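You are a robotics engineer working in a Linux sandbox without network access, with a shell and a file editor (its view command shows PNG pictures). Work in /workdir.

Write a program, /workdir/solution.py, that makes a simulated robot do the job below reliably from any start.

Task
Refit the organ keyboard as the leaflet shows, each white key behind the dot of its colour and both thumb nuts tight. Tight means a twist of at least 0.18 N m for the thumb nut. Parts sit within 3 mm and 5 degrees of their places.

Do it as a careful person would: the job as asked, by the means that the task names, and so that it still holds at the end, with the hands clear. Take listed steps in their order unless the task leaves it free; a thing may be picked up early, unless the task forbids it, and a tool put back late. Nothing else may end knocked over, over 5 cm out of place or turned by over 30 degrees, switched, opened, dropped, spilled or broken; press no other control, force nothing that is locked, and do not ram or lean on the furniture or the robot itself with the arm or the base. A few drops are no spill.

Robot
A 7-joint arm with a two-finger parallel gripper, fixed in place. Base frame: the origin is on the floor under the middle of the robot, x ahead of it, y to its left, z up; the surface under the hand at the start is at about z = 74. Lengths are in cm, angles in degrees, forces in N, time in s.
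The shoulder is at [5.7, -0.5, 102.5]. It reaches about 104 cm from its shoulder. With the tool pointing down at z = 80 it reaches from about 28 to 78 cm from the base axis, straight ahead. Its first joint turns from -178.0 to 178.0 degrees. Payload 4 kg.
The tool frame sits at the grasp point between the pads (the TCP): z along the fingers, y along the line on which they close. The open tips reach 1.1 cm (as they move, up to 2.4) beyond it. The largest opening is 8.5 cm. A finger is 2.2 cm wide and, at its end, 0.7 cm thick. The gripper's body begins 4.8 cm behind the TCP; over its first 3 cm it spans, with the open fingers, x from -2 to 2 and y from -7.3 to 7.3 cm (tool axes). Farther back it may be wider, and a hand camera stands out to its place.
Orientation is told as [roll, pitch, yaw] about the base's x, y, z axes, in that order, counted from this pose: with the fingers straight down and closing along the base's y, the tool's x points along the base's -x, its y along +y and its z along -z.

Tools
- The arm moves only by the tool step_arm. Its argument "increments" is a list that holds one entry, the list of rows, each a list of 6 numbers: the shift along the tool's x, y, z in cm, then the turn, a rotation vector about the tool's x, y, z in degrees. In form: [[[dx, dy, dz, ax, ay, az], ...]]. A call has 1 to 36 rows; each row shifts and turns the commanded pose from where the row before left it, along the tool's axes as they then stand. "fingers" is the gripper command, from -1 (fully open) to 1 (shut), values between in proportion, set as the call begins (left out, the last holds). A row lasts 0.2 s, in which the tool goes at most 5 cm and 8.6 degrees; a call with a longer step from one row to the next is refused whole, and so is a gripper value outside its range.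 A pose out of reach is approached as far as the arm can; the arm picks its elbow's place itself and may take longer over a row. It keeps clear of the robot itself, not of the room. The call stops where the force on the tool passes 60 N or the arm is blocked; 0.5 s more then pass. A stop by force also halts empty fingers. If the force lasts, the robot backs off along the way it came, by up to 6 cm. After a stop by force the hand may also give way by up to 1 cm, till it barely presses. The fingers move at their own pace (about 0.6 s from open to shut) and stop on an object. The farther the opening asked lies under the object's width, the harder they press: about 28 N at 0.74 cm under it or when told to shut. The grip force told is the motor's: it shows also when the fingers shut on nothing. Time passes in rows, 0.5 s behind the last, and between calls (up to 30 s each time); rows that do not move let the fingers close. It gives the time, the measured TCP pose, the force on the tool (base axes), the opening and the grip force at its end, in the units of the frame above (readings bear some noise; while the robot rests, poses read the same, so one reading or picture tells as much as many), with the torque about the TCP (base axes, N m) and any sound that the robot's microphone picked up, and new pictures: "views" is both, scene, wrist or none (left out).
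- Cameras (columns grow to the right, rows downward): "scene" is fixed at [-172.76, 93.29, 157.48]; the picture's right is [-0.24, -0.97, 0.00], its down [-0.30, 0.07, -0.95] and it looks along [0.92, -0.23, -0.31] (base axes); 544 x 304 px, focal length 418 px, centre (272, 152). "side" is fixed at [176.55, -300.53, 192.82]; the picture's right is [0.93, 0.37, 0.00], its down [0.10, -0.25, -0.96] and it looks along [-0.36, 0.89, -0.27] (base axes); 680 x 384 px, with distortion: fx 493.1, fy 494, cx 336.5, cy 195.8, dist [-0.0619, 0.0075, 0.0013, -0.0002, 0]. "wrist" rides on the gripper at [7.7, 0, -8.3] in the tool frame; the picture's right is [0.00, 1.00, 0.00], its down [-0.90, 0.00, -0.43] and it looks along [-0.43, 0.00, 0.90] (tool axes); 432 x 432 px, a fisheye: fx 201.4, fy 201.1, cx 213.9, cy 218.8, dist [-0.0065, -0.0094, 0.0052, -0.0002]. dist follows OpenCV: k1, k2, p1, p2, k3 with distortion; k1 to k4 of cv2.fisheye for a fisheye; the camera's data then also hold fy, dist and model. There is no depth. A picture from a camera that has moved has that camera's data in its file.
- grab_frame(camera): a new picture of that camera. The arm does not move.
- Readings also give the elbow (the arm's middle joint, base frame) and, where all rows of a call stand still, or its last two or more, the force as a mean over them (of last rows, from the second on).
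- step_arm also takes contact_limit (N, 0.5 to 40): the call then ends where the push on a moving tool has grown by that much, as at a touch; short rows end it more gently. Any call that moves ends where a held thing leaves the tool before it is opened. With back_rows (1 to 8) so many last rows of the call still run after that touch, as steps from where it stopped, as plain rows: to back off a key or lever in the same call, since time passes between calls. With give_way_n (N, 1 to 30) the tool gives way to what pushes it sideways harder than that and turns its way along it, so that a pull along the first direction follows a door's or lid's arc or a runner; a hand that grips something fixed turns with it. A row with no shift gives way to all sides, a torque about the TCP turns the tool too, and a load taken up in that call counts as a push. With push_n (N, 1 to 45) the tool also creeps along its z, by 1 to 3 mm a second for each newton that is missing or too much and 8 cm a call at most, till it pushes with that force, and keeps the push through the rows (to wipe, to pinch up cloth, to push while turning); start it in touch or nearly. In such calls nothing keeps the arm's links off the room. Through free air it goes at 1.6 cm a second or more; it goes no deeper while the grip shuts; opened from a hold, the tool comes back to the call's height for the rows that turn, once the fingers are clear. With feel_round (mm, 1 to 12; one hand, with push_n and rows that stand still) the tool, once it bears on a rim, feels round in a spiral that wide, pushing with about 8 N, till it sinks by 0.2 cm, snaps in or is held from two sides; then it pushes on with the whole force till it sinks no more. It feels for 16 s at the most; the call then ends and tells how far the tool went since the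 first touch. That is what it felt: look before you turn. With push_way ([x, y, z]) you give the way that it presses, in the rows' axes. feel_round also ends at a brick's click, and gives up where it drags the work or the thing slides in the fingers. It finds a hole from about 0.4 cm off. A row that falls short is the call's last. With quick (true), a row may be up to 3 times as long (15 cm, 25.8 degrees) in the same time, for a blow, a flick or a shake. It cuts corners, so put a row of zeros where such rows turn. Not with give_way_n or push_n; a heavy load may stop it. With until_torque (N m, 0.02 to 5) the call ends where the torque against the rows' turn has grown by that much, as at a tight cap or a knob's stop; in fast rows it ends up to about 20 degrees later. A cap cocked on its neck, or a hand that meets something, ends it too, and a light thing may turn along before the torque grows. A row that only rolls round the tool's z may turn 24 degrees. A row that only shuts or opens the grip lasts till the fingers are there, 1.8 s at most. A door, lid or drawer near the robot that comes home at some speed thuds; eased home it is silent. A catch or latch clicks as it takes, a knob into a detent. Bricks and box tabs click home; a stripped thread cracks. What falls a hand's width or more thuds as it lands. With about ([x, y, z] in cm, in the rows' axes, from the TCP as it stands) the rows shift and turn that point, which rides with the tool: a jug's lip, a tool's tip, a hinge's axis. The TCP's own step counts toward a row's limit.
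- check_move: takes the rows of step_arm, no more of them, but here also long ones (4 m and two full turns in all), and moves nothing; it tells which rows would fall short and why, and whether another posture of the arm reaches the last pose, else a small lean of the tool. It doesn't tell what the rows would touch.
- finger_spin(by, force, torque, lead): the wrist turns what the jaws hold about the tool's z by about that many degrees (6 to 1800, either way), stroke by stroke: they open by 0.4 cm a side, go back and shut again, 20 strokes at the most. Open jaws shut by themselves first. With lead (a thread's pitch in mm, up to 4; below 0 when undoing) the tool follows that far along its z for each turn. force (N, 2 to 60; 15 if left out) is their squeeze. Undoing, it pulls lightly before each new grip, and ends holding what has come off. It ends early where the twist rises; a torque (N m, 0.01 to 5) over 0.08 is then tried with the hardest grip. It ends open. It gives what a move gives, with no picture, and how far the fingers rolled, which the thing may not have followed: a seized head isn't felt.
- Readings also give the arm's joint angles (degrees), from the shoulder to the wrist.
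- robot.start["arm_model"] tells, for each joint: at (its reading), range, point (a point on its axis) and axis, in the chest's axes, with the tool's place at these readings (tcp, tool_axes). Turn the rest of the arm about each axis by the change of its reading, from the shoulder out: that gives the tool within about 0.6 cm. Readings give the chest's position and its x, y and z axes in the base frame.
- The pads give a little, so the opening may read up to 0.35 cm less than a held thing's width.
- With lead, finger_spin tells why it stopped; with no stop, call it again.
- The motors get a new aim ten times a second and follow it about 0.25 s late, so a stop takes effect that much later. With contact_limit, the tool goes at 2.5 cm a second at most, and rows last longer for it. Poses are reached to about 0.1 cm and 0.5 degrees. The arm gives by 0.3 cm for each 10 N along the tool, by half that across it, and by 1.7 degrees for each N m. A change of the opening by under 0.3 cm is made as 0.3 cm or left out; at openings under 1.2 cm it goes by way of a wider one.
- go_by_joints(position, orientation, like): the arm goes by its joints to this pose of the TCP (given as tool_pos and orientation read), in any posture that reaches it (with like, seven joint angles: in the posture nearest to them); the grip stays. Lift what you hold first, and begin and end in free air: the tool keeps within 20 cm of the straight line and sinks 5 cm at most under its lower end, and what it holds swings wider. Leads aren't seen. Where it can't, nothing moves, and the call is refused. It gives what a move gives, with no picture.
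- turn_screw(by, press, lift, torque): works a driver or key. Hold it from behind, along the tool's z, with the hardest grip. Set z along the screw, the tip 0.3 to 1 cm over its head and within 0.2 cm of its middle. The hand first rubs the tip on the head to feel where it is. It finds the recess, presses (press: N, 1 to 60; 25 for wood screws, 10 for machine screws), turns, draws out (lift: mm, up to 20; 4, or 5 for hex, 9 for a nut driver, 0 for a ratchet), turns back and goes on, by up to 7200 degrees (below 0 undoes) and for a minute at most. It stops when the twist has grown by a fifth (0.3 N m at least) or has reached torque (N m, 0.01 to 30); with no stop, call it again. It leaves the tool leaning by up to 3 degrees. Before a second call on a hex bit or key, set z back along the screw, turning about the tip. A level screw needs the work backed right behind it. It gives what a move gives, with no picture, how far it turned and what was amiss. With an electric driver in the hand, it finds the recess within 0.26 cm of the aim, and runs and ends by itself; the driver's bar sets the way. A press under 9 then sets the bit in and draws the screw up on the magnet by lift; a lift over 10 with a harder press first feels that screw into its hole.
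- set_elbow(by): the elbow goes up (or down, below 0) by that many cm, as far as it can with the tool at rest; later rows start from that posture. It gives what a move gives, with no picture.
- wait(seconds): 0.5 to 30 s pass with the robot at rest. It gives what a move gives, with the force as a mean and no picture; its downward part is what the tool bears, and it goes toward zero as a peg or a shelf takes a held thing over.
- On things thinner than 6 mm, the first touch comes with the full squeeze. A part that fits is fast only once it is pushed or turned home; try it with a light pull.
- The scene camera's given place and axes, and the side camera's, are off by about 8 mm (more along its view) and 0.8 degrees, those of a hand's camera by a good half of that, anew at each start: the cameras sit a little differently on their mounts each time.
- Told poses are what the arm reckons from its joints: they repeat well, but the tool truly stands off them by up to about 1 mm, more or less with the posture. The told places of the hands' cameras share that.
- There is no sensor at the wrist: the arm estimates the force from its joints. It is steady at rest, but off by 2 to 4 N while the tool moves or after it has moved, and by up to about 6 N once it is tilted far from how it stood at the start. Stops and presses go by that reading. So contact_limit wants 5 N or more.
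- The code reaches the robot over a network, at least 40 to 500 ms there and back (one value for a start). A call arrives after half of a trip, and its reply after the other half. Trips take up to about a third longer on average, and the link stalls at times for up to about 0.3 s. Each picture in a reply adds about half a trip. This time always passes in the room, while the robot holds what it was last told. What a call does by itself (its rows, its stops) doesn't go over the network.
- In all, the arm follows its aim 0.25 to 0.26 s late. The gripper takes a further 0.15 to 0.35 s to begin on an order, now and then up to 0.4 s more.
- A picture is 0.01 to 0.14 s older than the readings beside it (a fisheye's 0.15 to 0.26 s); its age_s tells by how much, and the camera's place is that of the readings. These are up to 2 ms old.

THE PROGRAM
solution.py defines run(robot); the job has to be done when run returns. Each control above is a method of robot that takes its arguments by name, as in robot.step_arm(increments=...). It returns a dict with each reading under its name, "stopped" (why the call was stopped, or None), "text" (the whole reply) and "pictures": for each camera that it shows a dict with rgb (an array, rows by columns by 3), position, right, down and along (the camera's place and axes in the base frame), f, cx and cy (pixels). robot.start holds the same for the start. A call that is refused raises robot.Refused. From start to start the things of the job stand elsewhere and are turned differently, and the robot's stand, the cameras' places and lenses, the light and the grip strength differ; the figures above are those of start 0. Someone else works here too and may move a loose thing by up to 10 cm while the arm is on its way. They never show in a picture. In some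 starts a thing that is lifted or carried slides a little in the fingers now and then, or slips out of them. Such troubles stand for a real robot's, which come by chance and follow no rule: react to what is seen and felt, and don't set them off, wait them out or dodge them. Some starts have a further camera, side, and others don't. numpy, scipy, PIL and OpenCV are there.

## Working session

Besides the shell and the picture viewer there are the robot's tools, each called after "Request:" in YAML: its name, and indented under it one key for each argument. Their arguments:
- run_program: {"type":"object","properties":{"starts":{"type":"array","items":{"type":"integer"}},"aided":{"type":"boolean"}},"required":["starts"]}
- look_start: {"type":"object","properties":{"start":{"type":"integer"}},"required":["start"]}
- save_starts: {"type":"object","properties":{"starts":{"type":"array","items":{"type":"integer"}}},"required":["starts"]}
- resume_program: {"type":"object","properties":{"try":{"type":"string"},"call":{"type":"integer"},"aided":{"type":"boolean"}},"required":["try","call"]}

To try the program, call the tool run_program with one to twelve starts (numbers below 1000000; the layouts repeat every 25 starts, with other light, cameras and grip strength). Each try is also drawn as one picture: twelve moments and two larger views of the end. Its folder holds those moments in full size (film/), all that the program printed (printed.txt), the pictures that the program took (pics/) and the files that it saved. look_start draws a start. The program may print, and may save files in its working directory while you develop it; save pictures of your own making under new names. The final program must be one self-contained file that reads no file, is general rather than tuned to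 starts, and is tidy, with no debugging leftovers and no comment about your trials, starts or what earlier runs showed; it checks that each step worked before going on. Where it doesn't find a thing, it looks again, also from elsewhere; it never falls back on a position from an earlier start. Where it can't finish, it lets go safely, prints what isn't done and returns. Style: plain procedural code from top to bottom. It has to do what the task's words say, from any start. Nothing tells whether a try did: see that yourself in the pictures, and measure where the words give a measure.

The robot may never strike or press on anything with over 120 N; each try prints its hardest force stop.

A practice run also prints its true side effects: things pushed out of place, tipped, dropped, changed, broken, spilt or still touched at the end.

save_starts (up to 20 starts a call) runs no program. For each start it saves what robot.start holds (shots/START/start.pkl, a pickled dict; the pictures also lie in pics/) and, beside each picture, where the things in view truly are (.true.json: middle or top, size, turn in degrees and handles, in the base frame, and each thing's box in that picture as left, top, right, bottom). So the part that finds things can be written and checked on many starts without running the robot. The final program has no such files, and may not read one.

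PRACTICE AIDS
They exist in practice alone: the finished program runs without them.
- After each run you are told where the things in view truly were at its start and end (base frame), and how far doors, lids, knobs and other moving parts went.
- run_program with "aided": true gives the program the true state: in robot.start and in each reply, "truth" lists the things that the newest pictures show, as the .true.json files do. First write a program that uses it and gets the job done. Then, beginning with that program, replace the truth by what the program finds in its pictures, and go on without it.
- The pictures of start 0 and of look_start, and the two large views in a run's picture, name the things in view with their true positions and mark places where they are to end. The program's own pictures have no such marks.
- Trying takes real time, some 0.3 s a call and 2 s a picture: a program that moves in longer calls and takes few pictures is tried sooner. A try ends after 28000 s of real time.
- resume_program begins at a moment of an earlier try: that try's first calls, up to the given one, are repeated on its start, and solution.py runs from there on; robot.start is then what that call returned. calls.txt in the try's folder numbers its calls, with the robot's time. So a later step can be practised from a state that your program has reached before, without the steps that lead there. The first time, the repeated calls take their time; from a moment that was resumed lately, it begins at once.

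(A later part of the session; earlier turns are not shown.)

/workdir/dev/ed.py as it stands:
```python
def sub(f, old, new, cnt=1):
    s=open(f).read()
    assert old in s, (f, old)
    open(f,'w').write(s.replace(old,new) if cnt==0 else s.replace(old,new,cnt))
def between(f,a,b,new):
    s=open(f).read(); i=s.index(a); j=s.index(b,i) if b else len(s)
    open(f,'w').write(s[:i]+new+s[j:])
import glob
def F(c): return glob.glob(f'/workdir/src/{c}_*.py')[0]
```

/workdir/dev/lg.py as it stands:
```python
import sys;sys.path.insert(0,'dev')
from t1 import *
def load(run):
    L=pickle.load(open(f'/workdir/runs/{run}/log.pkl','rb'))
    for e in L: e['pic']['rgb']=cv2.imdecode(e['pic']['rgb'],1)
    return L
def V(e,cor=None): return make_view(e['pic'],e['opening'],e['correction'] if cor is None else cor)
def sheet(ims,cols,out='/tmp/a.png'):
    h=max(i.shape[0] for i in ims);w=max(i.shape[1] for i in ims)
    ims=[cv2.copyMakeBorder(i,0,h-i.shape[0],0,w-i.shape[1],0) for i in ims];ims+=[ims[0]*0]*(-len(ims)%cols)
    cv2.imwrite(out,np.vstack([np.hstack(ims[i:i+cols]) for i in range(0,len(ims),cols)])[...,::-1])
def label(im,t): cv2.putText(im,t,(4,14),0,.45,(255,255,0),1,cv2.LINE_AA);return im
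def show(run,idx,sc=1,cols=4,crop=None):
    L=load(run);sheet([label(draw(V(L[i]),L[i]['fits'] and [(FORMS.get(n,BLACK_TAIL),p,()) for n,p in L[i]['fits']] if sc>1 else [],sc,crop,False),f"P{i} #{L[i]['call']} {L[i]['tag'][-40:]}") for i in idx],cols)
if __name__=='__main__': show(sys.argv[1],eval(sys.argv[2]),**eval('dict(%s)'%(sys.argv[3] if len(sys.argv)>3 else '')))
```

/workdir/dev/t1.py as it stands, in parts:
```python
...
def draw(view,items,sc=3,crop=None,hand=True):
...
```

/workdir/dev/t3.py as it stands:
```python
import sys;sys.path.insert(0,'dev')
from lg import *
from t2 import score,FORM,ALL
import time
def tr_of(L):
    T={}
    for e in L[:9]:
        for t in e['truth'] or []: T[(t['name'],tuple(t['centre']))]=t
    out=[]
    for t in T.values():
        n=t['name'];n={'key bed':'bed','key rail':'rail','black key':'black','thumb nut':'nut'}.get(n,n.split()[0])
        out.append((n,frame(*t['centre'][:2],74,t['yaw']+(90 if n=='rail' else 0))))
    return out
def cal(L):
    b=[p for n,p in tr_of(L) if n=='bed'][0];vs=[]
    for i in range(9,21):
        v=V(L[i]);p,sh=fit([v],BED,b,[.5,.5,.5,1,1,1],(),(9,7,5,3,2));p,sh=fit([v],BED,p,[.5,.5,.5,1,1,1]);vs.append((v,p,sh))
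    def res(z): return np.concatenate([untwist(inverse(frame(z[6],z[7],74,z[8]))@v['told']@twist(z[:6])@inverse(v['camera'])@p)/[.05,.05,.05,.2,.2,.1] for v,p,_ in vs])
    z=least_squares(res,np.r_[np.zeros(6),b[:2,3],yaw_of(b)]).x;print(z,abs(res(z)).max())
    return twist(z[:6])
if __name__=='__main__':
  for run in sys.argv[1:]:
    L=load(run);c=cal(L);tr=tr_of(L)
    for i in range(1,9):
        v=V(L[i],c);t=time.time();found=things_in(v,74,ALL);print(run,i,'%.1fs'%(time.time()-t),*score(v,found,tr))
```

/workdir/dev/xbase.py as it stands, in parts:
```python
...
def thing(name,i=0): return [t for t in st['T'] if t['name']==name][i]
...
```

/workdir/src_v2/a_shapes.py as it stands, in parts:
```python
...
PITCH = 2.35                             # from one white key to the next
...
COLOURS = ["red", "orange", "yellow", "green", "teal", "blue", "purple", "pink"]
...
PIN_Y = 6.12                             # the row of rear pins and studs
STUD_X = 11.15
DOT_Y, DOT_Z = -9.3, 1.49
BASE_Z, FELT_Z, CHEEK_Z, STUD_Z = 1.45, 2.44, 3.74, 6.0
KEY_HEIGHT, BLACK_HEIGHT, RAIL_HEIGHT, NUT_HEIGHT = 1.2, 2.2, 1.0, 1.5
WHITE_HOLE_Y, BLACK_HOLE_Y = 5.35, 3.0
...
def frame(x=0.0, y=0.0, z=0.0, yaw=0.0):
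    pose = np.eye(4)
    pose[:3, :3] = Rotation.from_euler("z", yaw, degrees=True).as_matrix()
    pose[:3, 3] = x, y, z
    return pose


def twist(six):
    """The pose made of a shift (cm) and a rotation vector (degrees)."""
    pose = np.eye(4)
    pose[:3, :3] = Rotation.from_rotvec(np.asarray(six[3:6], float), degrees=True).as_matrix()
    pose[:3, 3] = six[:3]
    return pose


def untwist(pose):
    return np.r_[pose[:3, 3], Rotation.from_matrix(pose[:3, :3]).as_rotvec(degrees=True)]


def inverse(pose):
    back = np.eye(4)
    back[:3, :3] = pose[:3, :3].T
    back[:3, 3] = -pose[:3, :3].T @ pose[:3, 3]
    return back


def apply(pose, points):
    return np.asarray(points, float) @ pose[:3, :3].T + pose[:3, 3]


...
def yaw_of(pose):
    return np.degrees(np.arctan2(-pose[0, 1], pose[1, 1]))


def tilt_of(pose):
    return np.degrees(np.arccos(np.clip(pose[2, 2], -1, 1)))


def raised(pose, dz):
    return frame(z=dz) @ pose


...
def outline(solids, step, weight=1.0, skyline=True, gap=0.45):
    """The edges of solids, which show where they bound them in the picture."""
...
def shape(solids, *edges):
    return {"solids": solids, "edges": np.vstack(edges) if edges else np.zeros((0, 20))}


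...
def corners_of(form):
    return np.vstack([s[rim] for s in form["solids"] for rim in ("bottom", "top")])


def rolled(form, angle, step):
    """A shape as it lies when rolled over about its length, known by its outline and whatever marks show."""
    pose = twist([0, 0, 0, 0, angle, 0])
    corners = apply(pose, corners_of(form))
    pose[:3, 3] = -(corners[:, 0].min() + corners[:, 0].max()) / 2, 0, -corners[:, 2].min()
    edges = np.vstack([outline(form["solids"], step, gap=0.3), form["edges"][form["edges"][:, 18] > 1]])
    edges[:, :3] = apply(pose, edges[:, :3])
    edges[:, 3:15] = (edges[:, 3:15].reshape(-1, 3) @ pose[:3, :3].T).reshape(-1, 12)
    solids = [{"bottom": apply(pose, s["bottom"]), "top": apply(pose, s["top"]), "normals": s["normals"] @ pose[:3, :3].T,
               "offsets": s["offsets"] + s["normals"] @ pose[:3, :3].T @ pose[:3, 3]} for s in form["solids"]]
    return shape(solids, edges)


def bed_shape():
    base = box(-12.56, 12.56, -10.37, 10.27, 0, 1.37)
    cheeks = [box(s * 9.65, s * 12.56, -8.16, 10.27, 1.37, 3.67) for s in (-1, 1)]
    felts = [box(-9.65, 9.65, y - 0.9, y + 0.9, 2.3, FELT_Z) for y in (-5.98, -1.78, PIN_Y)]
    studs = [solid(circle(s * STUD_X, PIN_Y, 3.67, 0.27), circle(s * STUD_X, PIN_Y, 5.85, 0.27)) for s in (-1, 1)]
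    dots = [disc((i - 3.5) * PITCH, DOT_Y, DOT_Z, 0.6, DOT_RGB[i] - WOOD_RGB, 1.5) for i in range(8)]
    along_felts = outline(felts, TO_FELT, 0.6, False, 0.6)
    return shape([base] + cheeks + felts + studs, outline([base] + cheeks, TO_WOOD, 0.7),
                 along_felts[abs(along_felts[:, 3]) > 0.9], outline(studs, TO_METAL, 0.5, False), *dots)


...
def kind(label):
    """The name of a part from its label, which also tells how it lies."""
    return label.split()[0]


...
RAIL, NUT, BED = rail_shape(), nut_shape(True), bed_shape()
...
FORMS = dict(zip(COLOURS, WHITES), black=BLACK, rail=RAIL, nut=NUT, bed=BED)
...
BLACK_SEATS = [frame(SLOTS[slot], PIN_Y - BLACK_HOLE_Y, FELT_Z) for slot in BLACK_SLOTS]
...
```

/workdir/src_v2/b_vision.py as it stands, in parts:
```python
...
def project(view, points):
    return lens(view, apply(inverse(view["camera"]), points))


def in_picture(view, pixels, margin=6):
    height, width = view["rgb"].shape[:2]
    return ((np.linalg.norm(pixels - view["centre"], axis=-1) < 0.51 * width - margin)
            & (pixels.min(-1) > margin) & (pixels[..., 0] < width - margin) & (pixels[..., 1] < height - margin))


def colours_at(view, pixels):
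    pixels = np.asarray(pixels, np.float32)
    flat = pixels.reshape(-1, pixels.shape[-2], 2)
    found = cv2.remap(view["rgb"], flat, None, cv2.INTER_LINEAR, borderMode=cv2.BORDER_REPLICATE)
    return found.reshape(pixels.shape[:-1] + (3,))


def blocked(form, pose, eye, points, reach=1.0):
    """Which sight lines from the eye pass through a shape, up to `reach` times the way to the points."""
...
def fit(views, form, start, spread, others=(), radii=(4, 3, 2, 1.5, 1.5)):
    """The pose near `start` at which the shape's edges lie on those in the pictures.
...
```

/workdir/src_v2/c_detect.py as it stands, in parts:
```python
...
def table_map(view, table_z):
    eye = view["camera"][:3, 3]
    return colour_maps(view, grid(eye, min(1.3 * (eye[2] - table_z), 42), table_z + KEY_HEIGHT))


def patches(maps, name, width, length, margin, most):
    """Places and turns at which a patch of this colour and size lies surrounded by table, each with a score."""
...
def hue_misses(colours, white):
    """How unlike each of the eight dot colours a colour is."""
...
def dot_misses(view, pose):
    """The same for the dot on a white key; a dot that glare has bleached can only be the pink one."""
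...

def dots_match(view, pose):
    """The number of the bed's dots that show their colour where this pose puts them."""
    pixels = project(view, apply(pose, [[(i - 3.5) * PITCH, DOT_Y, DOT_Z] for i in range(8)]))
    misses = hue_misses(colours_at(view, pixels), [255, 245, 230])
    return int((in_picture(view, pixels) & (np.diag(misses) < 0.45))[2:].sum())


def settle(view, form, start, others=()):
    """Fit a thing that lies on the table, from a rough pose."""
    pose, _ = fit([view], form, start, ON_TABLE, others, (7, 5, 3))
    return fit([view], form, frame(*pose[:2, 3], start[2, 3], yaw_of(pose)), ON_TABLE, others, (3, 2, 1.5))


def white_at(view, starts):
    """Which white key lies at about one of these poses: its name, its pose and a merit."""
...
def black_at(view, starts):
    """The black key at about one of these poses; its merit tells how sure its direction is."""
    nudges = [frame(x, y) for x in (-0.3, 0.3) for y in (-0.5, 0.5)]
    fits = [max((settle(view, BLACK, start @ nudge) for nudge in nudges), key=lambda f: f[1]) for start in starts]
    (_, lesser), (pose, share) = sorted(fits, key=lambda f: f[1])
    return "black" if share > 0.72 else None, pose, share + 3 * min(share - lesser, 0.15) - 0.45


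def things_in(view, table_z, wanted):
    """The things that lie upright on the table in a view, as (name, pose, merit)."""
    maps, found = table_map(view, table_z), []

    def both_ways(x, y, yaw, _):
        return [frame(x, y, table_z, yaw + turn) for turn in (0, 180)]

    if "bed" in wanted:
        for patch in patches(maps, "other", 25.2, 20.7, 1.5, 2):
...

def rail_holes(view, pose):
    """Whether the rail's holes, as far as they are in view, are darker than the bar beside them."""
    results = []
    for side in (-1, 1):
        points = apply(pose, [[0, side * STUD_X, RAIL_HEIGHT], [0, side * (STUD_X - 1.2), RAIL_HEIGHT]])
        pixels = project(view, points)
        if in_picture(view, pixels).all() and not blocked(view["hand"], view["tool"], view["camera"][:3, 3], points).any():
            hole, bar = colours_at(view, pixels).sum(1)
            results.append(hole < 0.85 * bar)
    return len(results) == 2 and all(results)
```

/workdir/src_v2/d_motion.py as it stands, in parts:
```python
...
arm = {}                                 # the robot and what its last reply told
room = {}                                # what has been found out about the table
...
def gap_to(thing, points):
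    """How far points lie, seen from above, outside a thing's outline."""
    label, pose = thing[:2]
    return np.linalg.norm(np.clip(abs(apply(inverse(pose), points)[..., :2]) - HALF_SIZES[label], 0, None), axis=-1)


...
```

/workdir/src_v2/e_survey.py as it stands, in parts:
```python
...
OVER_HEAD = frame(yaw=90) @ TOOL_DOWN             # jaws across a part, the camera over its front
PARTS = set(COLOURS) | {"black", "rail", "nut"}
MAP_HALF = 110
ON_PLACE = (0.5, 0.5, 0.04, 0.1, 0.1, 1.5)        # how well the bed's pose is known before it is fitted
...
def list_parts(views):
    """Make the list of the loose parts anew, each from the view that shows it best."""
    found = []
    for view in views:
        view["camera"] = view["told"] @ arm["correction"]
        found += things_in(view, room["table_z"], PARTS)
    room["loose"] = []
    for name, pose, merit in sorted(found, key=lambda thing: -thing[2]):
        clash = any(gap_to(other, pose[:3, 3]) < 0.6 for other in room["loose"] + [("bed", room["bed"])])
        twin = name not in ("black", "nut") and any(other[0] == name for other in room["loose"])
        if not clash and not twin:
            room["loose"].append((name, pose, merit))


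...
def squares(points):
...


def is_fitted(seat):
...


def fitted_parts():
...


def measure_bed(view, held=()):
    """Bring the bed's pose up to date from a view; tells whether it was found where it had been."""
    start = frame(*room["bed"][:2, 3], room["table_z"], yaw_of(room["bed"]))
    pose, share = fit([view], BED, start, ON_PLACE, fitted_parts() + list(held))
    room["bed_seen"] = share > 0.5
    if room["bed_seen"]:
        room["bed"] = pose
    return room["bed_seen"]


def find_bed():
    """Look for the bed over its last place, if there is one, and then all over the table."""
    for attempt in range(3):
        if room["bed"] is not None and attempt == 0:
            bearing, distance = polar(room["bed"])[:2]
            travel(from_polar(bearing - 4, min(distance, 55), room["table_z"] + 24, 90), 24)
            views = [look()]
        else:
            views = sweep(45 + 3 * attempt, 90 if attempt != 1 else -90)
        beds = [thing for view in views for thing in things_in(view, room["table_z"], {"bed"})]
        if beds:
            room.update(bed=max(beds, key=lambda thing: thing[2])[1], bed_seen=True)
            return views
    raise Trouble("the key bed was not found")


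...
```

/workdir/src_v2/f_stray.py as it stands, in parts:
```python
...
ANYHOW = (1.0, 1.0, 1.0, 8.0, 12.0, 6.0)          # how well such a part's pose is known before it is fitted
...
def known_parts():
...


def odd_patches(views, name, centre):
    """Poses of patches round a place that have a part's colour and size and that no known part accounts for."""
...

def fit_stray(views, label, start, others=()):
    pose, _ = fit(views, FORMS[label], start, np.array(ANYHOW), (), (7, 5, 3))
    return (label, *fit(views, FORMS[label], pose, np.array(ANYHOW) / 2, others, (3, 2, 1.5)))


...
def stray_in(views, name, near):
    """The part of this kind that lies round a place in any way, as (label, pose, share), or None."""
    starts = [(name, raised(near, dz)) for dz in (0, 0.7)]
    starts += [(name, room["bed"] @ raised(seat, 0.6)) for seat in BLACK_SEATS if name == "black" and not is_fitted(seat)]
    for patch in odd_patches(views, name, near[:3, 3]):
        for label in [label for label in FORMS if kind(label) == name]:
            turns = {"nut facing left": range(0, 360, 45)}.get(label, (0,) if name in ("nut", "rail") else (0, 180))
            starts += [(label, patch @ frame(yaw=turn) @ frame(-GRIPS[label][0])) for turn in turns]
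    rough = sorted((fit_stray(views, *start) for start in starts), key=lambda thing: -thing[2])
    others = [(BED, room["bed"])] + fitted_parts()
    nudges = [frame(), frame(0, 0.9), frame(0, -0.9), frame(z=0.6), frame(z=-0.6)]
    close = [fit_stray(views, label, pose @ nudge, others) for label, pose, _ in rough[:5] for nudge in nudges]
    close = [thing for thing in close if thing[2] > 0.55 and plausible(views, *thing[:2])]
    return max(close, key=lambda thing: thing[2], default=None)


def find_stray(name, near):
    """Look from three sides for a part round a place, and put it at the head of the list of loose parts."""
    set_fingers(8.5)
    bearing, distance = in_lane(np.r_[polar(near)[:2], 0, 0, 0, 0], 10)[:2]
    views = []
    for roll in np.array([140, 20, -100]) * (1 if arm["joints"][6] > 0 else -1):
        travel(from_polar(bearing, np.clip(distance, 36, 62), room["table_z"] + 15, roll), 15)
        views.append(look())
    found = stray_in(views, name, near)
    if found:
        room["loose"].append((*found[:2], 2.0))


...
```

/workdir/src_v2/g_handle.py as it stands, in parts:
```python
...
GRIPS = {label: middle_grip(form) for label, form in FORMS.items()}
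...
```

```bash
cd /workdir && python3 - <<'E'
import sys;sys.path.insert(0,'dev')
from ed import *
between(F('a'),'def rolled(','def bed_shape','''def placed(form, pose):
    """A shape moved to a pose."""
    edges = form["edges"].copy()
    edges[:, :3] = apply(pose, edges[:, :3])
    edges[:, 3:15] = (edges[:, 3:15].reshape(-1, 3) @ pose[:3, :3].T).reshape(-1, 12)
    solids = [{"bottom": apply(pose, s["bottom"]), "top": apply(pose, s["top"]), "normals": s["normals"] @ pose[:3, :3].T,
               "offsets": s["offsets"] + s["normals"] @ pose[:3, :3].T @ pose[:3, 3]} for s in form["solids"]]
    return shape(solids, edges)


def spots(form):
    """The edges of a shape's dots and holes."""
    return form["edges"][form["edges"][:, 18] > 1]


def rolled(form, angle, step):
    """A shape as it lies when rolled over about its length, known by its outline and whatever marks show."""
    pose = twist([0, 0, 0, 0, angle, 0])
    corners = apply(pose, corners_of(form))
    pose[:3, 3] = -(corners[:, 0].min() + corners[:, 0].max()) / 2, 0, -corners[:, 2].min()
    return placed(shape(form["solids"], outline(form["solids"], step, gap=0.3), spots(form)), pose)


''')
sub(F('a'),'BASE_Z, FELT_Z, CHEEK_Z, STUD_Z = 1.45, 2.44, 3.74, 6.0\nKEY_HEIGHT, BLACK_HEIGHT, RAIL_HEIGHT, NUT_HEIGHT = 1.2, 2.2, 1.0, 1.5','BASE_Z, FELT_Z, CHEEK_Z = 1.45, 2.44, 3.74\nKEY_HEIGHT, RAIL_HEIGHT, NUT_HEIGHT = 1.2, 1.0, 1.5')
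sub(F('e'),'''def measure_bed(view, held=()):''','''def keyboard():
    """The bed with the parts fitted so far, whose dots and holes stand in for the edges that they hide."""
    parts = [placed(FORMS[name], seat) for name, seat in room["fitted"]]
    return shape(BED["solids"] + [s for part in parts for s in part["solids"]], BED["edges"],
                 *[spots(part) for part, (name, _) in zip(parts, room["fitted"]) if name in COLOURS])


def measure_bed(view, held=()):''')
E
cat > dev/t6.py <<'E'
import sys;sys.path.insert(0,'/workdir/dev')
from lg import *
np.set_printoptions(precision=2)
def restore(e):
    r,a=pickle.loads(e['snap']);room.update(r);arm.update(a);arm['opening']=e['opening']
if __name__=='__main__':
 for run in sys.argv[1:]:
  L=load(run);print(run);n=0
  for i,e in enumerate(L):
    restore(e)
    if 'line_up' not in e['tag'] or arm['part'] not in('nut','rail') or arm['held'] is None: continue
    n+=1
    if n>12: break
    v=V(e);held=[(FORMS[arm['part']],v['tool']@arm['held'])]
    if n==1: ref=room['bed']
    start=frame(*ref[:2,3],room['table_z'],yaw_of(ref))
    o=''
    kb=keyboard();rail=[placed(RAIL,s)['edges'] for nm,s in room['fitted'] if nm=='rail']
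    for form,oth in((BED,fitted_parts()+held),(kb,held),(shape(BED['solids'],kb['edges']),fitted_parts()+held),(shape(BED['solids'],kb['edges'],*[r[r[:,18]<=1] for r in rail]),fitted_parts()+held)):
      p,s=fit([v],form,start,ON_PLACE,oth)
      d=inverse(start)@p;o+=' | '+' '.join('%5.2f'%x for x in (apply(d,[-11.15,6.12,0])-[-11.15,6.12,0])[:2].tolist()+(apply(d,[11.15,6.12,0])-[11.15,6.12,0])[:2].tolist())+' s%.2f'%s
    print('P%d'%i,arm['part'][:3],o)
E
python3 dev/t6.py 023_start7 023_start8 023_start9 023_start11
```

```text
023_start7
P105 rai  |  0.02 -0.02  0.02 -0.04 s0.89 |  0.01 -0.02  0.01 -0.01 s0.95 |  0.01 -0.02  0.01 -0.01 s0.95 |  0.01 -0.02  0.01 -0.01 s0.95
P106 rai  |  0.04  0.00  0.04 -0.03 s0.93 |  0.03  0.01  0.03 -0.01 s0.96 |  0.03  0.01  0.03 -0.01 s0.96 |  0.03  0.01  0.03 -0.01 s0.96
P112 nut  |  0.08  0.02  0.08  0.07 s0.75 |  0.05  0.03  0.05  0.07 s0.83 |  0.05  0.03  0.05  0.06 s0.84 |  0.08  0.02  0.08  0.03 s0.85
P113 nut  |  0.02  0.05  0.02  0.07 s0.86 |  0.01  0.01  0.01  0.07 s0.89 |  0.01  0.02  0.01  0.07 s0.91 |  0.03  0.02  0.03  0.03 s0.91
P114 nut  |  0.05  0.04  0.05  0.07 s0.85 |  0.03  0.01  0.03  0.08 s0.88 |  0.03  0.01  0.03  0.08 s0.88 |  0.06  0.01  0.06  0.04 s0.89
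P119 nut  |  0.05  0.05  0.04 -0.01 s0.74 |  0.02  0.01  0.02  0.01 s0.84 |  0.02  0.01  0.02  0.01 s0.84 | -0.02 -0.03 -0.02 -0.03 s0.80
P120 nut  |  0.02  0.08  0.02  0.00 s0.77 | -0.01  0.00 -0.01  0.03 s0.85 | -0.00  0.01 -0.00  0.03 s0.84 | -0.03 -0.01 -0.03 -0.03 s0.79
023_start8
P154 rai  |  0.02 -0.03  0.02 -0.05 s0.92 |  0.01 -0.07  0.01 -0.07 s0.91 |  0.01 -0.07  0.01 -0.07 s0.93 |  0.01 -0.07  0.01 -0.07 s0.93
P155 rai  |  0.03 -0.05  0.03 -0.06 s0.92 |  0.04 -0.07  0.04 -0.06 s0.93 |  0.04 -0.07  0.04 -0.06 s0.94 |  0.04 -0.07  0.04 -0.06 s0.94
P168 nut  |  0.05  0.01  0.05  0.02 s0.78 |  0.04 -0.01  0.04 -0.01 s0.83 |  0.04 -0.01  0.04 -0.01 s0.83 |  0.05 -0.01  0.05 -0.02 s0.85
P169 nut  |  0.02  0.04  0.02  0.08 s0.79 |  0.01  0.02  0.01  0.05 s0.86 |  0.01  0.01  0.01  0.05 s0.86 |  0.03  0.03  0.03  0.04 s0.85
P174 nut  | -0.22 -0.41 -0.23 -0.05 s0.39 |  0.05 -0.04  0.05 -0.08 s0.74 |  0.05 -0.04  0.05 -0.08 s0.74 |  0.03 -0.06  0.03 -0.09 s0.75
P186 nut  | -0.29 -0.44 -0.30  0.00 s0.41 |  0.01 -0.01  0.01 -0.03 s0.73 |  0.01 -0.01  0.01 -0.03 s0.74 | -0.01 -0.02 -0.01 -0.04 s0.74
P198 nut  |  0.02 -0.00  0.02 -0.05 s0.67 |  0.02 -0.02  0.02 -0.05 s0.77 |  0.02 -0.02  0.02 -0.06 s0.77 | -0.00 -0.04 -0.00 -0.06 s0.77
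P199 nut  | -0.25 -0.36 -0.26  0.01 s0.45 |  0.02 -0.03  0.02 -0.05 s0.75 |  0.02 -0.02  0.02 -0.06 s0.76 | -0.02 -0.06 -0.02 -0.06 s0.76
P211 nut  | -0.22 -0.42 -0.23 -0.06 s0.40 |  0.04 -0.04  0.04 -0.07 s0.76 |  0.04 -0.04  0.03 -0.07 s0.76 |  0.02 -0.05  0.02 -0.08 s0.77
P223 nut  |  0.01 -0.04  0.01 -0.05 s0.63 |  0.03 -0.00  0.03 -0.04 s0.76 |  0.03 -0.00  0.03 -0.04 s0.77 |  0.02 -0.01  0.02 -0.04 s0.77
P224 nut  | -0.26 -0.38 -0.26  0.01 s0.46 |  0.04 -0.01  0.04 -0.05 s0.78 |  0.04 -0.01  0.04 -0.05 s0.79 |  0.01 -0.04  0.01 -0.06 s0.78
P236 nut  |  0.04 -0.02  0.04 -0.04 s0.60 |  0.06 -0.00  0.06 -0.04 s0.73 |  0.06 -0.00  0.06 -0.04 s0.73 |  0.04 -0.02  0.04 -0.05 s0.74
023_start9
P104 rai  | -0.01  0.02 -0.01  0.06 s0.89 |  0.02 -0.00  0.02 -0.01 s0.94 |  0.02 -0.00  0.02 -0.01 s0.94 |  0.02 -0.00  0.02 -0.01 s0.94
P105 rai  |  0.01  0.02  0.01  0.06 s0.92 |  0.02  0.00  0.02 -0.01 s0.96 |  0.02  0.00  0.02 -0.01 s0.96 |  0.02  0.00  0.02 -0.01 s0.96
P111 nut  |  0.09 -0.04  0.09 -0.06 s0.58 |  0.09 -0.11  0.09 -0.08 s0.72 |  0.09 -0.11  0.09 -0.08 s0.72 |  0.09 -0.14  0.09 -0.07 s0.72
P112 nut  |  0.05 -0.04  0.05 -0.05 s0.63 |  0.05 -0.08  0.05 -0.07 s0.76 |  0.05 -0.08  0.05 -0.07 s0.74 |  0.05 -0.12  0.05 -0.07 s0.74
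P117 nut  |  0.07  0.07  0.07 -0.01 s0.89 |  0.06  0.04  0.06 -0.03 s0.90 |  0.05  0.03  0.05 -0.03 s0.91 |  0.02 -0.01  0.02 -0.02 s0.88
P118 nut  |  0.05  0.03  0.05 -0.04 s0.97 |  0.05  0.02  0.05 -0.06 s0.97 |  0.04  0.01  0.04 -0.06 s0.98 |  0.02 -0.03  0.02 -0.06 s0.94
023_start11
P113 rai  |  0.03  0.05  0.03  0.08 s0.88 |  0.05  0.06  0.05  0.04 s0.96 |  0.05  0.05  0.05  0.04 s0.95 |  0.05  0.05  0.05  0.04 s0.95
P114 rai  |  0.03  0.03  0.03  0.05 s0.92 |  0.05  0.04  0.05  0.01 s0.96 |  0.05  0.04  0.05  0.01 s0.96 |  0.05  0.04  0.05  0.01 s0.96
P115 rai  |  0.00  0.03  0.00  0.07 s0.93 |  0.02  0.03  0.02  0.01 s0.96 |  0.02  0.03  0.02  0.01 s0.96 |  0.02  0.03  0.02  0.01 s0.96
P125 nut  |  0.07  0.14  0.07  0.05 s0.73 |  0.01  0.06  0.01  0.06 s0.82 |  0.00  0.06  0.00  0.06 s0.82 | -0.01  0.05 -0.01  0.07 s0.83
P126 nut  |  0.01  0.04  0.01  0.05 s0.69 | -0.01  0.03 -0.01  0.03 s0.81 | -0.01  0.03 -0.01  0.03 s0.81 | -0.01  0.03 -0.01  0.03 s0.81
P127 nut  |  0.02  0.06  0.02  0.07 s0.68 | -0.00  0.06 -0.00  0.05 s0.80 | -0.01  0.06 -0.01  0.05 s0.80 | -0.00  0.04 -0.00  0.05 s0.81
P132 nut  | -0.01  0.08 -0.01  0.04 s0.80 | -0.02  0.04 -0.02  0.02 s0.88 | -0.02  0.04 -0.02  0.02 s0.87 | -0.03  0.03 -0.03  0.04 s0.87
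P133 nut  | -0.01  0.03 -0.01  0.00 s0.84 | -0.01  0.01 -0.01 -0.01 s0.90 | -0.01  0.01 -0.01 -0.02 s0.90 | -0.02 -0.00 -0.02  0.01 s0.89
```

```bash
cd /workdir && python3 - <<'E'
import sys;sys.path.insert(0,'dev')
from ed import *
sub(F('e'),'pose, share = fit([view], BED, start, ON_PLACE, fitted_parts() + list(held))','pose, share = fit([view], keyboard(), start, ON_PLACE, held)')
sub(F('e'),'''        beds = [thing for view in views for thing in things_in(view, room["table_z"], {"bed"})]
        if beds:
            room.update(bed=max(beds, key=lambda thing: thing[2])[1], bed_seen=True)''','''        beds = [bed for view in views for bed in beds_in(view, room["table_z"], keyboard())]
        if beds:
            room.update(bed=max(beds, key=lambda bed: bed[1])[0], bed_seen=True)''')
sub(F('e'),'things_in(view, room["table_z"], PARTS)','parts_in(view, room["table_z"])')
sub(F('e'),'PARTS = set(COLOURS) | {"black", "rail", "nut"}\n','')
sub(F('e'),'whose dots and holes stand in for the edges that they hide','whose dots stand in for the edges that they hide')
between(F('c'),'def dots_match','def settle','''def dots_match(view, pose):
    """The number of colours that show where this pose of the bed puts its dots, or those of its keys."""
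    rows = ((DOT_Y, DOT_Z), (PIN_Y - WHITE_HOLE_Y - 7.55, FELT_Z + KEY_HEIGHT))
    pixels = project(view, apply(pose, [[[(i - 3.5) * PITCH, y, z] for i in range(8)] for y, z in rows]))
    misses = np.diagonal(hue_misses(colours_at(view, pixels), [255, 245, 230]), axis1=1, axis2=2)
    return int((in_picture(view, pixels) & (misses < 0.45)).any(0)[2:].sum())


''')
between(F('c'),'def things_in',None,'''def rail_holes(view, pose):
    """Whether both of the rail's holes are in view and darker than the bar beside them."""
    points = apply(pose, [[[0, side * y, RAIL_HEIGHT] for side in (-1, 1)] for y in (STUD_X, STUD_X - 1.2)])
    pixels = project(view, points)
    holes, bar = colours_at(view, pixels).sum(-1)
    hidden = blocked(view["hand"], view["tool"], view["camera"][:3, 3], points)
    return in_picture(view, pixels).all() and not hidden.any() and (holes < 0.85 * bar).all()


def both_ways(patch, table_z):
    return [frame(*patch[:2], table_z, patch[2] + turn) for turn in (0, 180)]


def merit_of(view, pose, share):
    """Of two sightings that fit equally well, the nearer counts for more."""
    return share - 0.006 * np.linalg.norm(pose[:3, 3] - view["camera"][:3, 3])


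def beds_in(view, table_z, form):
    """Where a view shows the key bed, as (pose, merit)."""
    starts = [start for patch in patches(table_map(view, table_z), "other", 25.2, 20.7, 1.5, 2) for start in both_ways(patch, table_z)]
    fits = [settle(view, form, settle(view, form, start)[0]) for start in starts]
    return [(pose, merit_of(view, pose, share)) for pose, share in fits if share > 0.45 and dots_match(view, pose) >= 4]


def parts_in(view, table_z):
    """The parts that a view shows lying upright on the table, as (name, pose, merit)."""
    maps = table_map(view, table_z)
    found = [white_at(view, both_ways(patch, table_z)) for patch in patches(maps, "white", 1.2, 17.9, 0.8, 12)]
    found += [black_at(view, both_ways(patch, table_z)) for patch in patches(maps, "black", 1.1, 13.2, 1.2, 7)]
    for patch in patches(maps, "other", 1.4, 24.8, 0.7, 6):
        pose, share = settle(view, RAIL, both_ways(patch, table_z)[0])
        if share > 0.75 and rail_holes(view, pose):
            found.append(("rail", pose, share))
    for patch in patches(maps, "brass", 2.0, 2.0, 1.0, 4):
        pose, share = settle(view, NUT, both_ways(patch, table_z)[0])
        if share > 0.55:
            found.append(("nut", pose, share))
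    return [(name, pose, merit_of(view, pose, share)) for name, pose, share in found if name]
''')
between(F('f'),'def fit_stray','def find_stray','''def core(label):
    """Points well inside a part, along its length."""
    lines = []
    for s in FORMS[label]["solids"]:
        low, high = (extreme(np.vstack([s["bottom"], s["top"]]), 0) for extreme in (np.min, np.max))
        lines.append([[(low[0] + high[0]) / 2, y, (low[2] + high[2]) / 2] for y in np.arange(low[1] + 0.4, high[1] - 0.2, 0.6)] or [(low + high) / 2])
    return np.vstack(lines)


def fit_stray(views, label, start, others=()):
    """Fit a part that may lie anyhow; its merit also falls as the views show less of it."""
    pose, _ = fit(views, FORMS[label], start, np.array(ANYHOW), (), (7, 5, 3))
    pose, share = fit(views, FORMS[label], pose, np.array(ANYHOW) / 2, others, (3, 2, 1.5))
    points = apply(pose, core(label))
    shown = np.mean([in_picture(view, project(view, points)) & ~blocked(view["hand"], view["tool"], view["camera"][:3, 3], points)
                     for view in views])
    return label, pose, share * min(0.2 + shown, 1)


def plausible(views, label, pose):
    """Whether a part can lie like this: on the table or on something, inside nothing, a white key with the right dot."""
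    things, points = known_parts() + [("bed", room["bed"])], apply(pose, core(label))
    buried = np.any([blocked(FORMS[other], place, apply(pose, [0, 0, 0]) + [0, 0, 500], points + [0, 0, 0.15]) for other, place in things], 0)
    lowest = apply(pose, corners_of(FORMS[label]))[:, 2].min() - room["table_z"]
    propped = min(gap_to(thing, points).min() for thing in things) < 1.5 or room["margin"][squares(points)].min() < 1
    if label in COLOURS and min(dot_misses(view, pose)[COLOURS.index(label)] for view in views) > 0.8:
        return False
    return buried.mean() < 0.25 and -0.4 < lowest < (5.5 if propped else 0.4) and tilt_of(pose) < (55 if propped else 12)


def stray_in(views, name, near):
    """The part of this kind that lies round a place in any way, as (label, pose, merit), or None."""
    starts = [(name, raised(near, dz)) for dz in (0, 0.7)]
    starts += [(name, room["bed"] @ raised(seat, 0.6)) for seat in BLACK_SEATS if name == "black" and not is_fitted(seat)]
    for patch in odd_patches(views, name, near[:3, 3]):
        for label in [label for label in FORMS if kind(label) == name]:
            turns = {"nut facing left": range(0, 360, 45)}.get(label, (0,) if name in ("nut", "rail") else (0, 180))
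            starts += [(label, patch @ frame(yaw=turn) @ frame(-GRIPS[label][0])) for turn in turns]
    rough = [fit_stray(views, *start) for start in starts]
    rough.sort(key=lambda thing: -thing[2] - 0.3 * plausible(views, *thing[:2]))
    nudges = [frame(), frame(0, 0.9), frame(0, -0.9), frame(z=0.6), frame(z=-0.6)]
    close = [fit_stray(views, label, pose @ nudge, [(keyboard(), room["bed"])]) for label, pose, _ in rough[:5] for nudge in nudges]
    close = [thing for thing in close if thing[2] > 0.55 and plausible(views, *thing[:2])]
    return max(close, key=lambda thing: thing[2], default=None)


''')
sub(F('g'),'[(BED, room["bed"])] + fitted_parts()','[(keyboard(), room["bed"])]')
E
cat > dev/t7.py <<'E'
# replay stray_in on logged episodes
import sys;sys.path.insert(0,'/workdir/dev')
from t6 import *
import t1,time
def episodes(run):
    L=load(run);room['margin']=np.load(f'/workdir/runs/{run}/margin.npy');idx=[i for i,e in enumerate(L) if 'stray' in e]
    return L,[idx[k:k+3] for k in range(0,len(idx),3)]
def truth_of(es,name):
    nm={'black':'black key','rail':'key rail','nut':'thumb nut'}.get(name,name+' dot key');T={}
    for e in es:
        for t in e['truth'] or []:
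            if t['name']==nm: T[tuple(t['centre'])]=t
    return list(T.values())
def d(r): return r and '%s %s y%.0f t%.0f m%.2f'%(r[0],r[1][:3,3],yaw_of(r[1]),tilt_of(r[1]),r[2] if len(r)>2 else 0)
if __name__=='__main__':
 ims=[]
 for arg in sys.argv[1:]:
  run,_,sel=arg.partition(':');L,E=episodes(run)
  for k,ep in enumerate(E):
    if sel and k not in eval('[%s]'%sel): continue
    es=[L[i] for i in ep];restore(es[-1]);name,near=es[-1]['stray'];t=time.time();vs=[V(e) for e in es]
    r=stray_in(vs,name,near);T=truth_of(es,name);err=''
    if r and T:
        c=apply(r[1],corners_of(FORMS[r[0]]));c=(c.min(0)+c.max(0))/2;err='err %.1f'%min(np.linalg.norm(c-t['centre']) for t in T)
    elif T: err='true '+str([t['centre'] for t in T if np.linalg.norm(t['centre']-near[:3,3])<20])
    old=es[-1]['fits'];same=bool(r)==bool(old) and (not r or r[0]==old[0][0] and abs(r[1]-old[0][1]).max()<.3)
    print(run[4:],k,'P%d'%ep[0],'%.0fs'%(time.time()-t),name,'->',d(r),err,'' if same else 'WAS '+str(old and d(old[0])))
    ims+=[label(draw(v,[(FORMS[r[0]],r[1],())] if r else [],1,None,False),f'{run[4:]} {k} {name}') for v in vs]
 sheet(ims[:12],3)
E
python3 dev/t7.py 023_start8 023_start11; sed -i 's/things_in(v,74,ALL)/parts_in(v,74)+[("bed",)+b for b in beds_in(v,74,BED)]/' dev/t3.py;  python3 dev/t3.py 008_start2 | cut -c1-200; python3 - <<'E'
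import sys;sys.path.insert(0,'/workdir/dev')
from t6 import *
L=load('023_start8')
for i in range(176,184):
    restore(L[i]);print(i,[(untwist(p).round(1),round(m,2)) for p,m in beds_in(V(L[i]),room['table_z'],keyboard())])
E
```

```text
start8 0 P110 4s black -> black facing left [ 8.69 56.96 73.93] y-15 t3 m0.89  WAS black [39.43 43.39 77.11] y-54 t35 m0.00
start8 1 P114 4s black -> None  WAS black overturned [12.56 55.57 76.43] y20 t55 m0.00
start8 2 P118 4s black -> black facing left [ 8.73 56.94 73.85] y-15 t0 m0.91  WAS black [-7.4  78.29 78.79] y-45 t5 m0.00
start8 3 P121 3s black -> black facing left [ 8.74 56.95 73.91] y-14 t2 m0.94  
start8 4 P127 4s black -> black facing left [ 7.58 57.02 73.94] y-121 t1 m0.96  
start8 5 P131 4s black -> black facing left [ 7.99 56.65 73.96] y-129 t2 m0.94  
start8 6 P135 4s black -> black facing left [ 8.76 57.67 73.94] y-130 t4 m0.94  
start8 7 P139 4s black -> black [ 7.94 56.83 74.03] y-130 t1 m0.89  
start8 8 P158 3s rail -> rail [40.02 47.44 77.66] y47 t1 m0.84  
start8 9 P163 3s rail -> rail [40.02 47.49 77.65] y47 t0 m0.85  
start8 10 P334 2s nut -> nut overturned [52.46 26.78 74.  ] y0 t6 m0.77  
start8 11 P338 2s nut -> nut overturned [52.34 26.8  73.91] y0 t8 m0.69  
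start11 0 P28 3s yellow -> yellow [ 43.57 -18.66  73.9 ] y-90 t0 m0.84  
start11 1 P120 3s rail -> rail [64.98 -0.14 77.67] y6 t1 m0.92  
[  0.186   0.485  -0.105  -0.342   0.151  -0.186  53.673  10.75  -99.162] 1.2954811027352489
008_start2 1 1.4s 5 []
008_start2 2 1.8s 6 ['MISS black dist=16 share=0.78']
008_start2 3 1.6s 8 []
008_start2 4 2.1s 11 []
008_start2 5 1.8s 9 []
008_start2 6 1.3s 5 ['MISS teal dist=17 share=0.86']
008_start2 7 1.0s 3 ['MISS green dist=33 share=0.98', 'MISS teal dist=33 share=0.88']
008_start2 8 0.8s 1 []
176 [(array([ 35.7,  43. ,  73.9,   0.1,  -0.1, -43.1]), np.float64(0.63))]
177 [(array([ 35.7,  43.1,  73.9,   0.1,  -0.1, -43.1]), np.float64(0.65))]
178 [(array([ 35.7,  43.1,  73.9,   0. ,  -0.1, -43.2]), np.float64(0.71))]
179 []
180 []
181 [(array([ 35.7,  43.2,  73.9,   0. ,   0.1, -43.1]), np.float64(0.5))]
182 []
183 []
```

```bash
cd /workdir && n=$(grep -n 'P334' runs/023_start8/trace.txt | cut -d: -f1); sed -n "$((n-14)),$((n+50))p" runs/023_start8/trace.txt | cut -c1-200 | sed 's/do_stage\/install\///; s/F=\[[^]]*\]//' | grep -v 'travel/swing'; python3 dev/lg.py 023_start8 "[333,334,335,336,337,338]" "sc=2,cols=3,crop=(66,60,366,360)"
```

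```text
  #1424 t=3016 pick_up/grasp/move p=[57.18 31.4  78.87] pol=[ 32.  60. 135.  -0.   0.] w=4.11  j3,7=-19,123  
  #1425 t=3018 pick_up/grasp/move p=[57.18 31.38 76.83] pol=[ 32.  60. 135.  -0.   0.] w=4.11  j3,7=-18,123  
  #1426 t=3020 pick_up/grasp/set_fingers p=[57.18 31.38 76.88] pol=[ 32.  60. 135.  -0.  -0.] w=2.55  j3,7=-18,123  
  #1427 t=3022 pick_up/grasp/move p=[57.13 31.37 79.89] pol=[ 32.  60. 135.  -0.  -0.] w=2.55  j3,7=-18,124  
  #1428 t=3023 pick_up/look P333 p=[57.15 31.37 79.79] pol=[ 32.  60. 135.  -0.  -0.] w=2.55  j3,7=-18,124  
>> held nut [-0.01 -0.07 -0.02 -0.2   0.   -0.  ] True share 0.87
>> PICK nut True
>> LOWER nut False
  #1432 t=3030 whereabouts/find_stray/set_fingers p=[52.45 26.6  80.37] pol=[ 30.  54. 127.  -0.   0.] w=8.51  j3,7=-16,114  
  #1435 t=3034 whereabouts/find_stray/look P334 p=[52.4  26.72 88.95] pol=[ 30.  54. 140.  -0.  -0.] w=8.51  j3,7=-22,127  
  #1437 t=3039 whereabouts/find_stray/look P335 p=[52.29 26.63 89.03] pol=[30. 53. 20.  0. -0.] w=8.51  j3,7=8,24  
  #1439 t=3045 whereabouts/find_stray/look P336 p=[52.31 26.69 89.02] pol=[  30.   53. -100.   -0.    0.] w=8.51  j3,7=40,-78  
>> STRAY nut near [52.38 26.62 77.45] ('nut overturned', array([52.46, 26.78, 74.  ]), np.float64(0.2), 'tilt 6 share 0.77')
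  #1440 t=3049 turn_over/grasp/set_fingers p=[52.31 26.69 89.02] pol=[  30.   53. -100.   -0.    0.] w=4.00  j3,7=40,-78  
  #1444 t=3060 turn_over/grasp/move p=[52.65 27.59 79.54] pol=[31. 54. 44. -8.  8.] w=4.00  j3,7=6,40  
  #1445 t=3061 turn_over/grasp/close_look/look P337 p=[52.69 27.49 79.56] pol=[30. 54. 45. -8.  8.] w=4.00  j3,7=6,40  
>> NOT THERE nut overturned share 0.33
>> TURNED nut overturned
  #1446 t=3063 whereabouts/find_stray/set_fingers p=[52.68 27.49 79.56] pol=[30. 54. 45. -8.  8.] w=8.47  j3,7=6,40  
  #1450 t=3071 whereabouts/find_stray/look P338 p=[52.32 26.67 89.01] pol=[ 30.  53. 140.   0.   0.] w=8.47  j3,7=-22,128  
  #1452 t=3076 whereabouts/find_stray/look P339 p=[52.38 26.69 89.08] pol=[30. 54. 20.  0. -0.] w=8.47  j3,7=8,24  
  #1454 t=3082 whereabouts/find_stray/look P340 p=[52.32 26.61 89.01] pol=[  30.   53. -100.   -0.   -0.] w=8.47  j3,7=40,-78  
>> STRAY nut near [52.46 26.78 74.  ] ('nut overturned', array([52.34, 26.8 , 73.91]), np.float64(0.0), 'tilt 8 share 0.69')
  #1455 t=3087 turn_over/grasp/set_fingers p=[52.32 26.61 89.02] pol=[  30.   53. -100.   -0.   -0.] w=4.07  j3,7=40,-78  
  #1459 t=3097 turn_over/grasp/move p=[52.53 27.6  79.54] pol=[31. 54. 45. -8.  8.] w=4.05  j3,7=6,39  
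  #1460 t=3098 turn_over/grasp/close_look/look P341 p=[52.54 27.46 79.66] pol=[31. 54. 45. -8.  8.] w=4.05  j3,7=6,39  
>> NOT THERE nut overturned share 0.33
>> TURNED nut overturned
  #1461 t=3100 clear_hands/set_fingers p=[52.53 27.49 79.55] pol=[31. 54. 45. -8.  8.] w=4.44  j3,7=6,39  
  #1462 t=3102 clear_hands/move p=[52.6  27.39 94.07] pol=[30. 54. 45. -8.  8.] w=4.49  j3,7=5,41  
```

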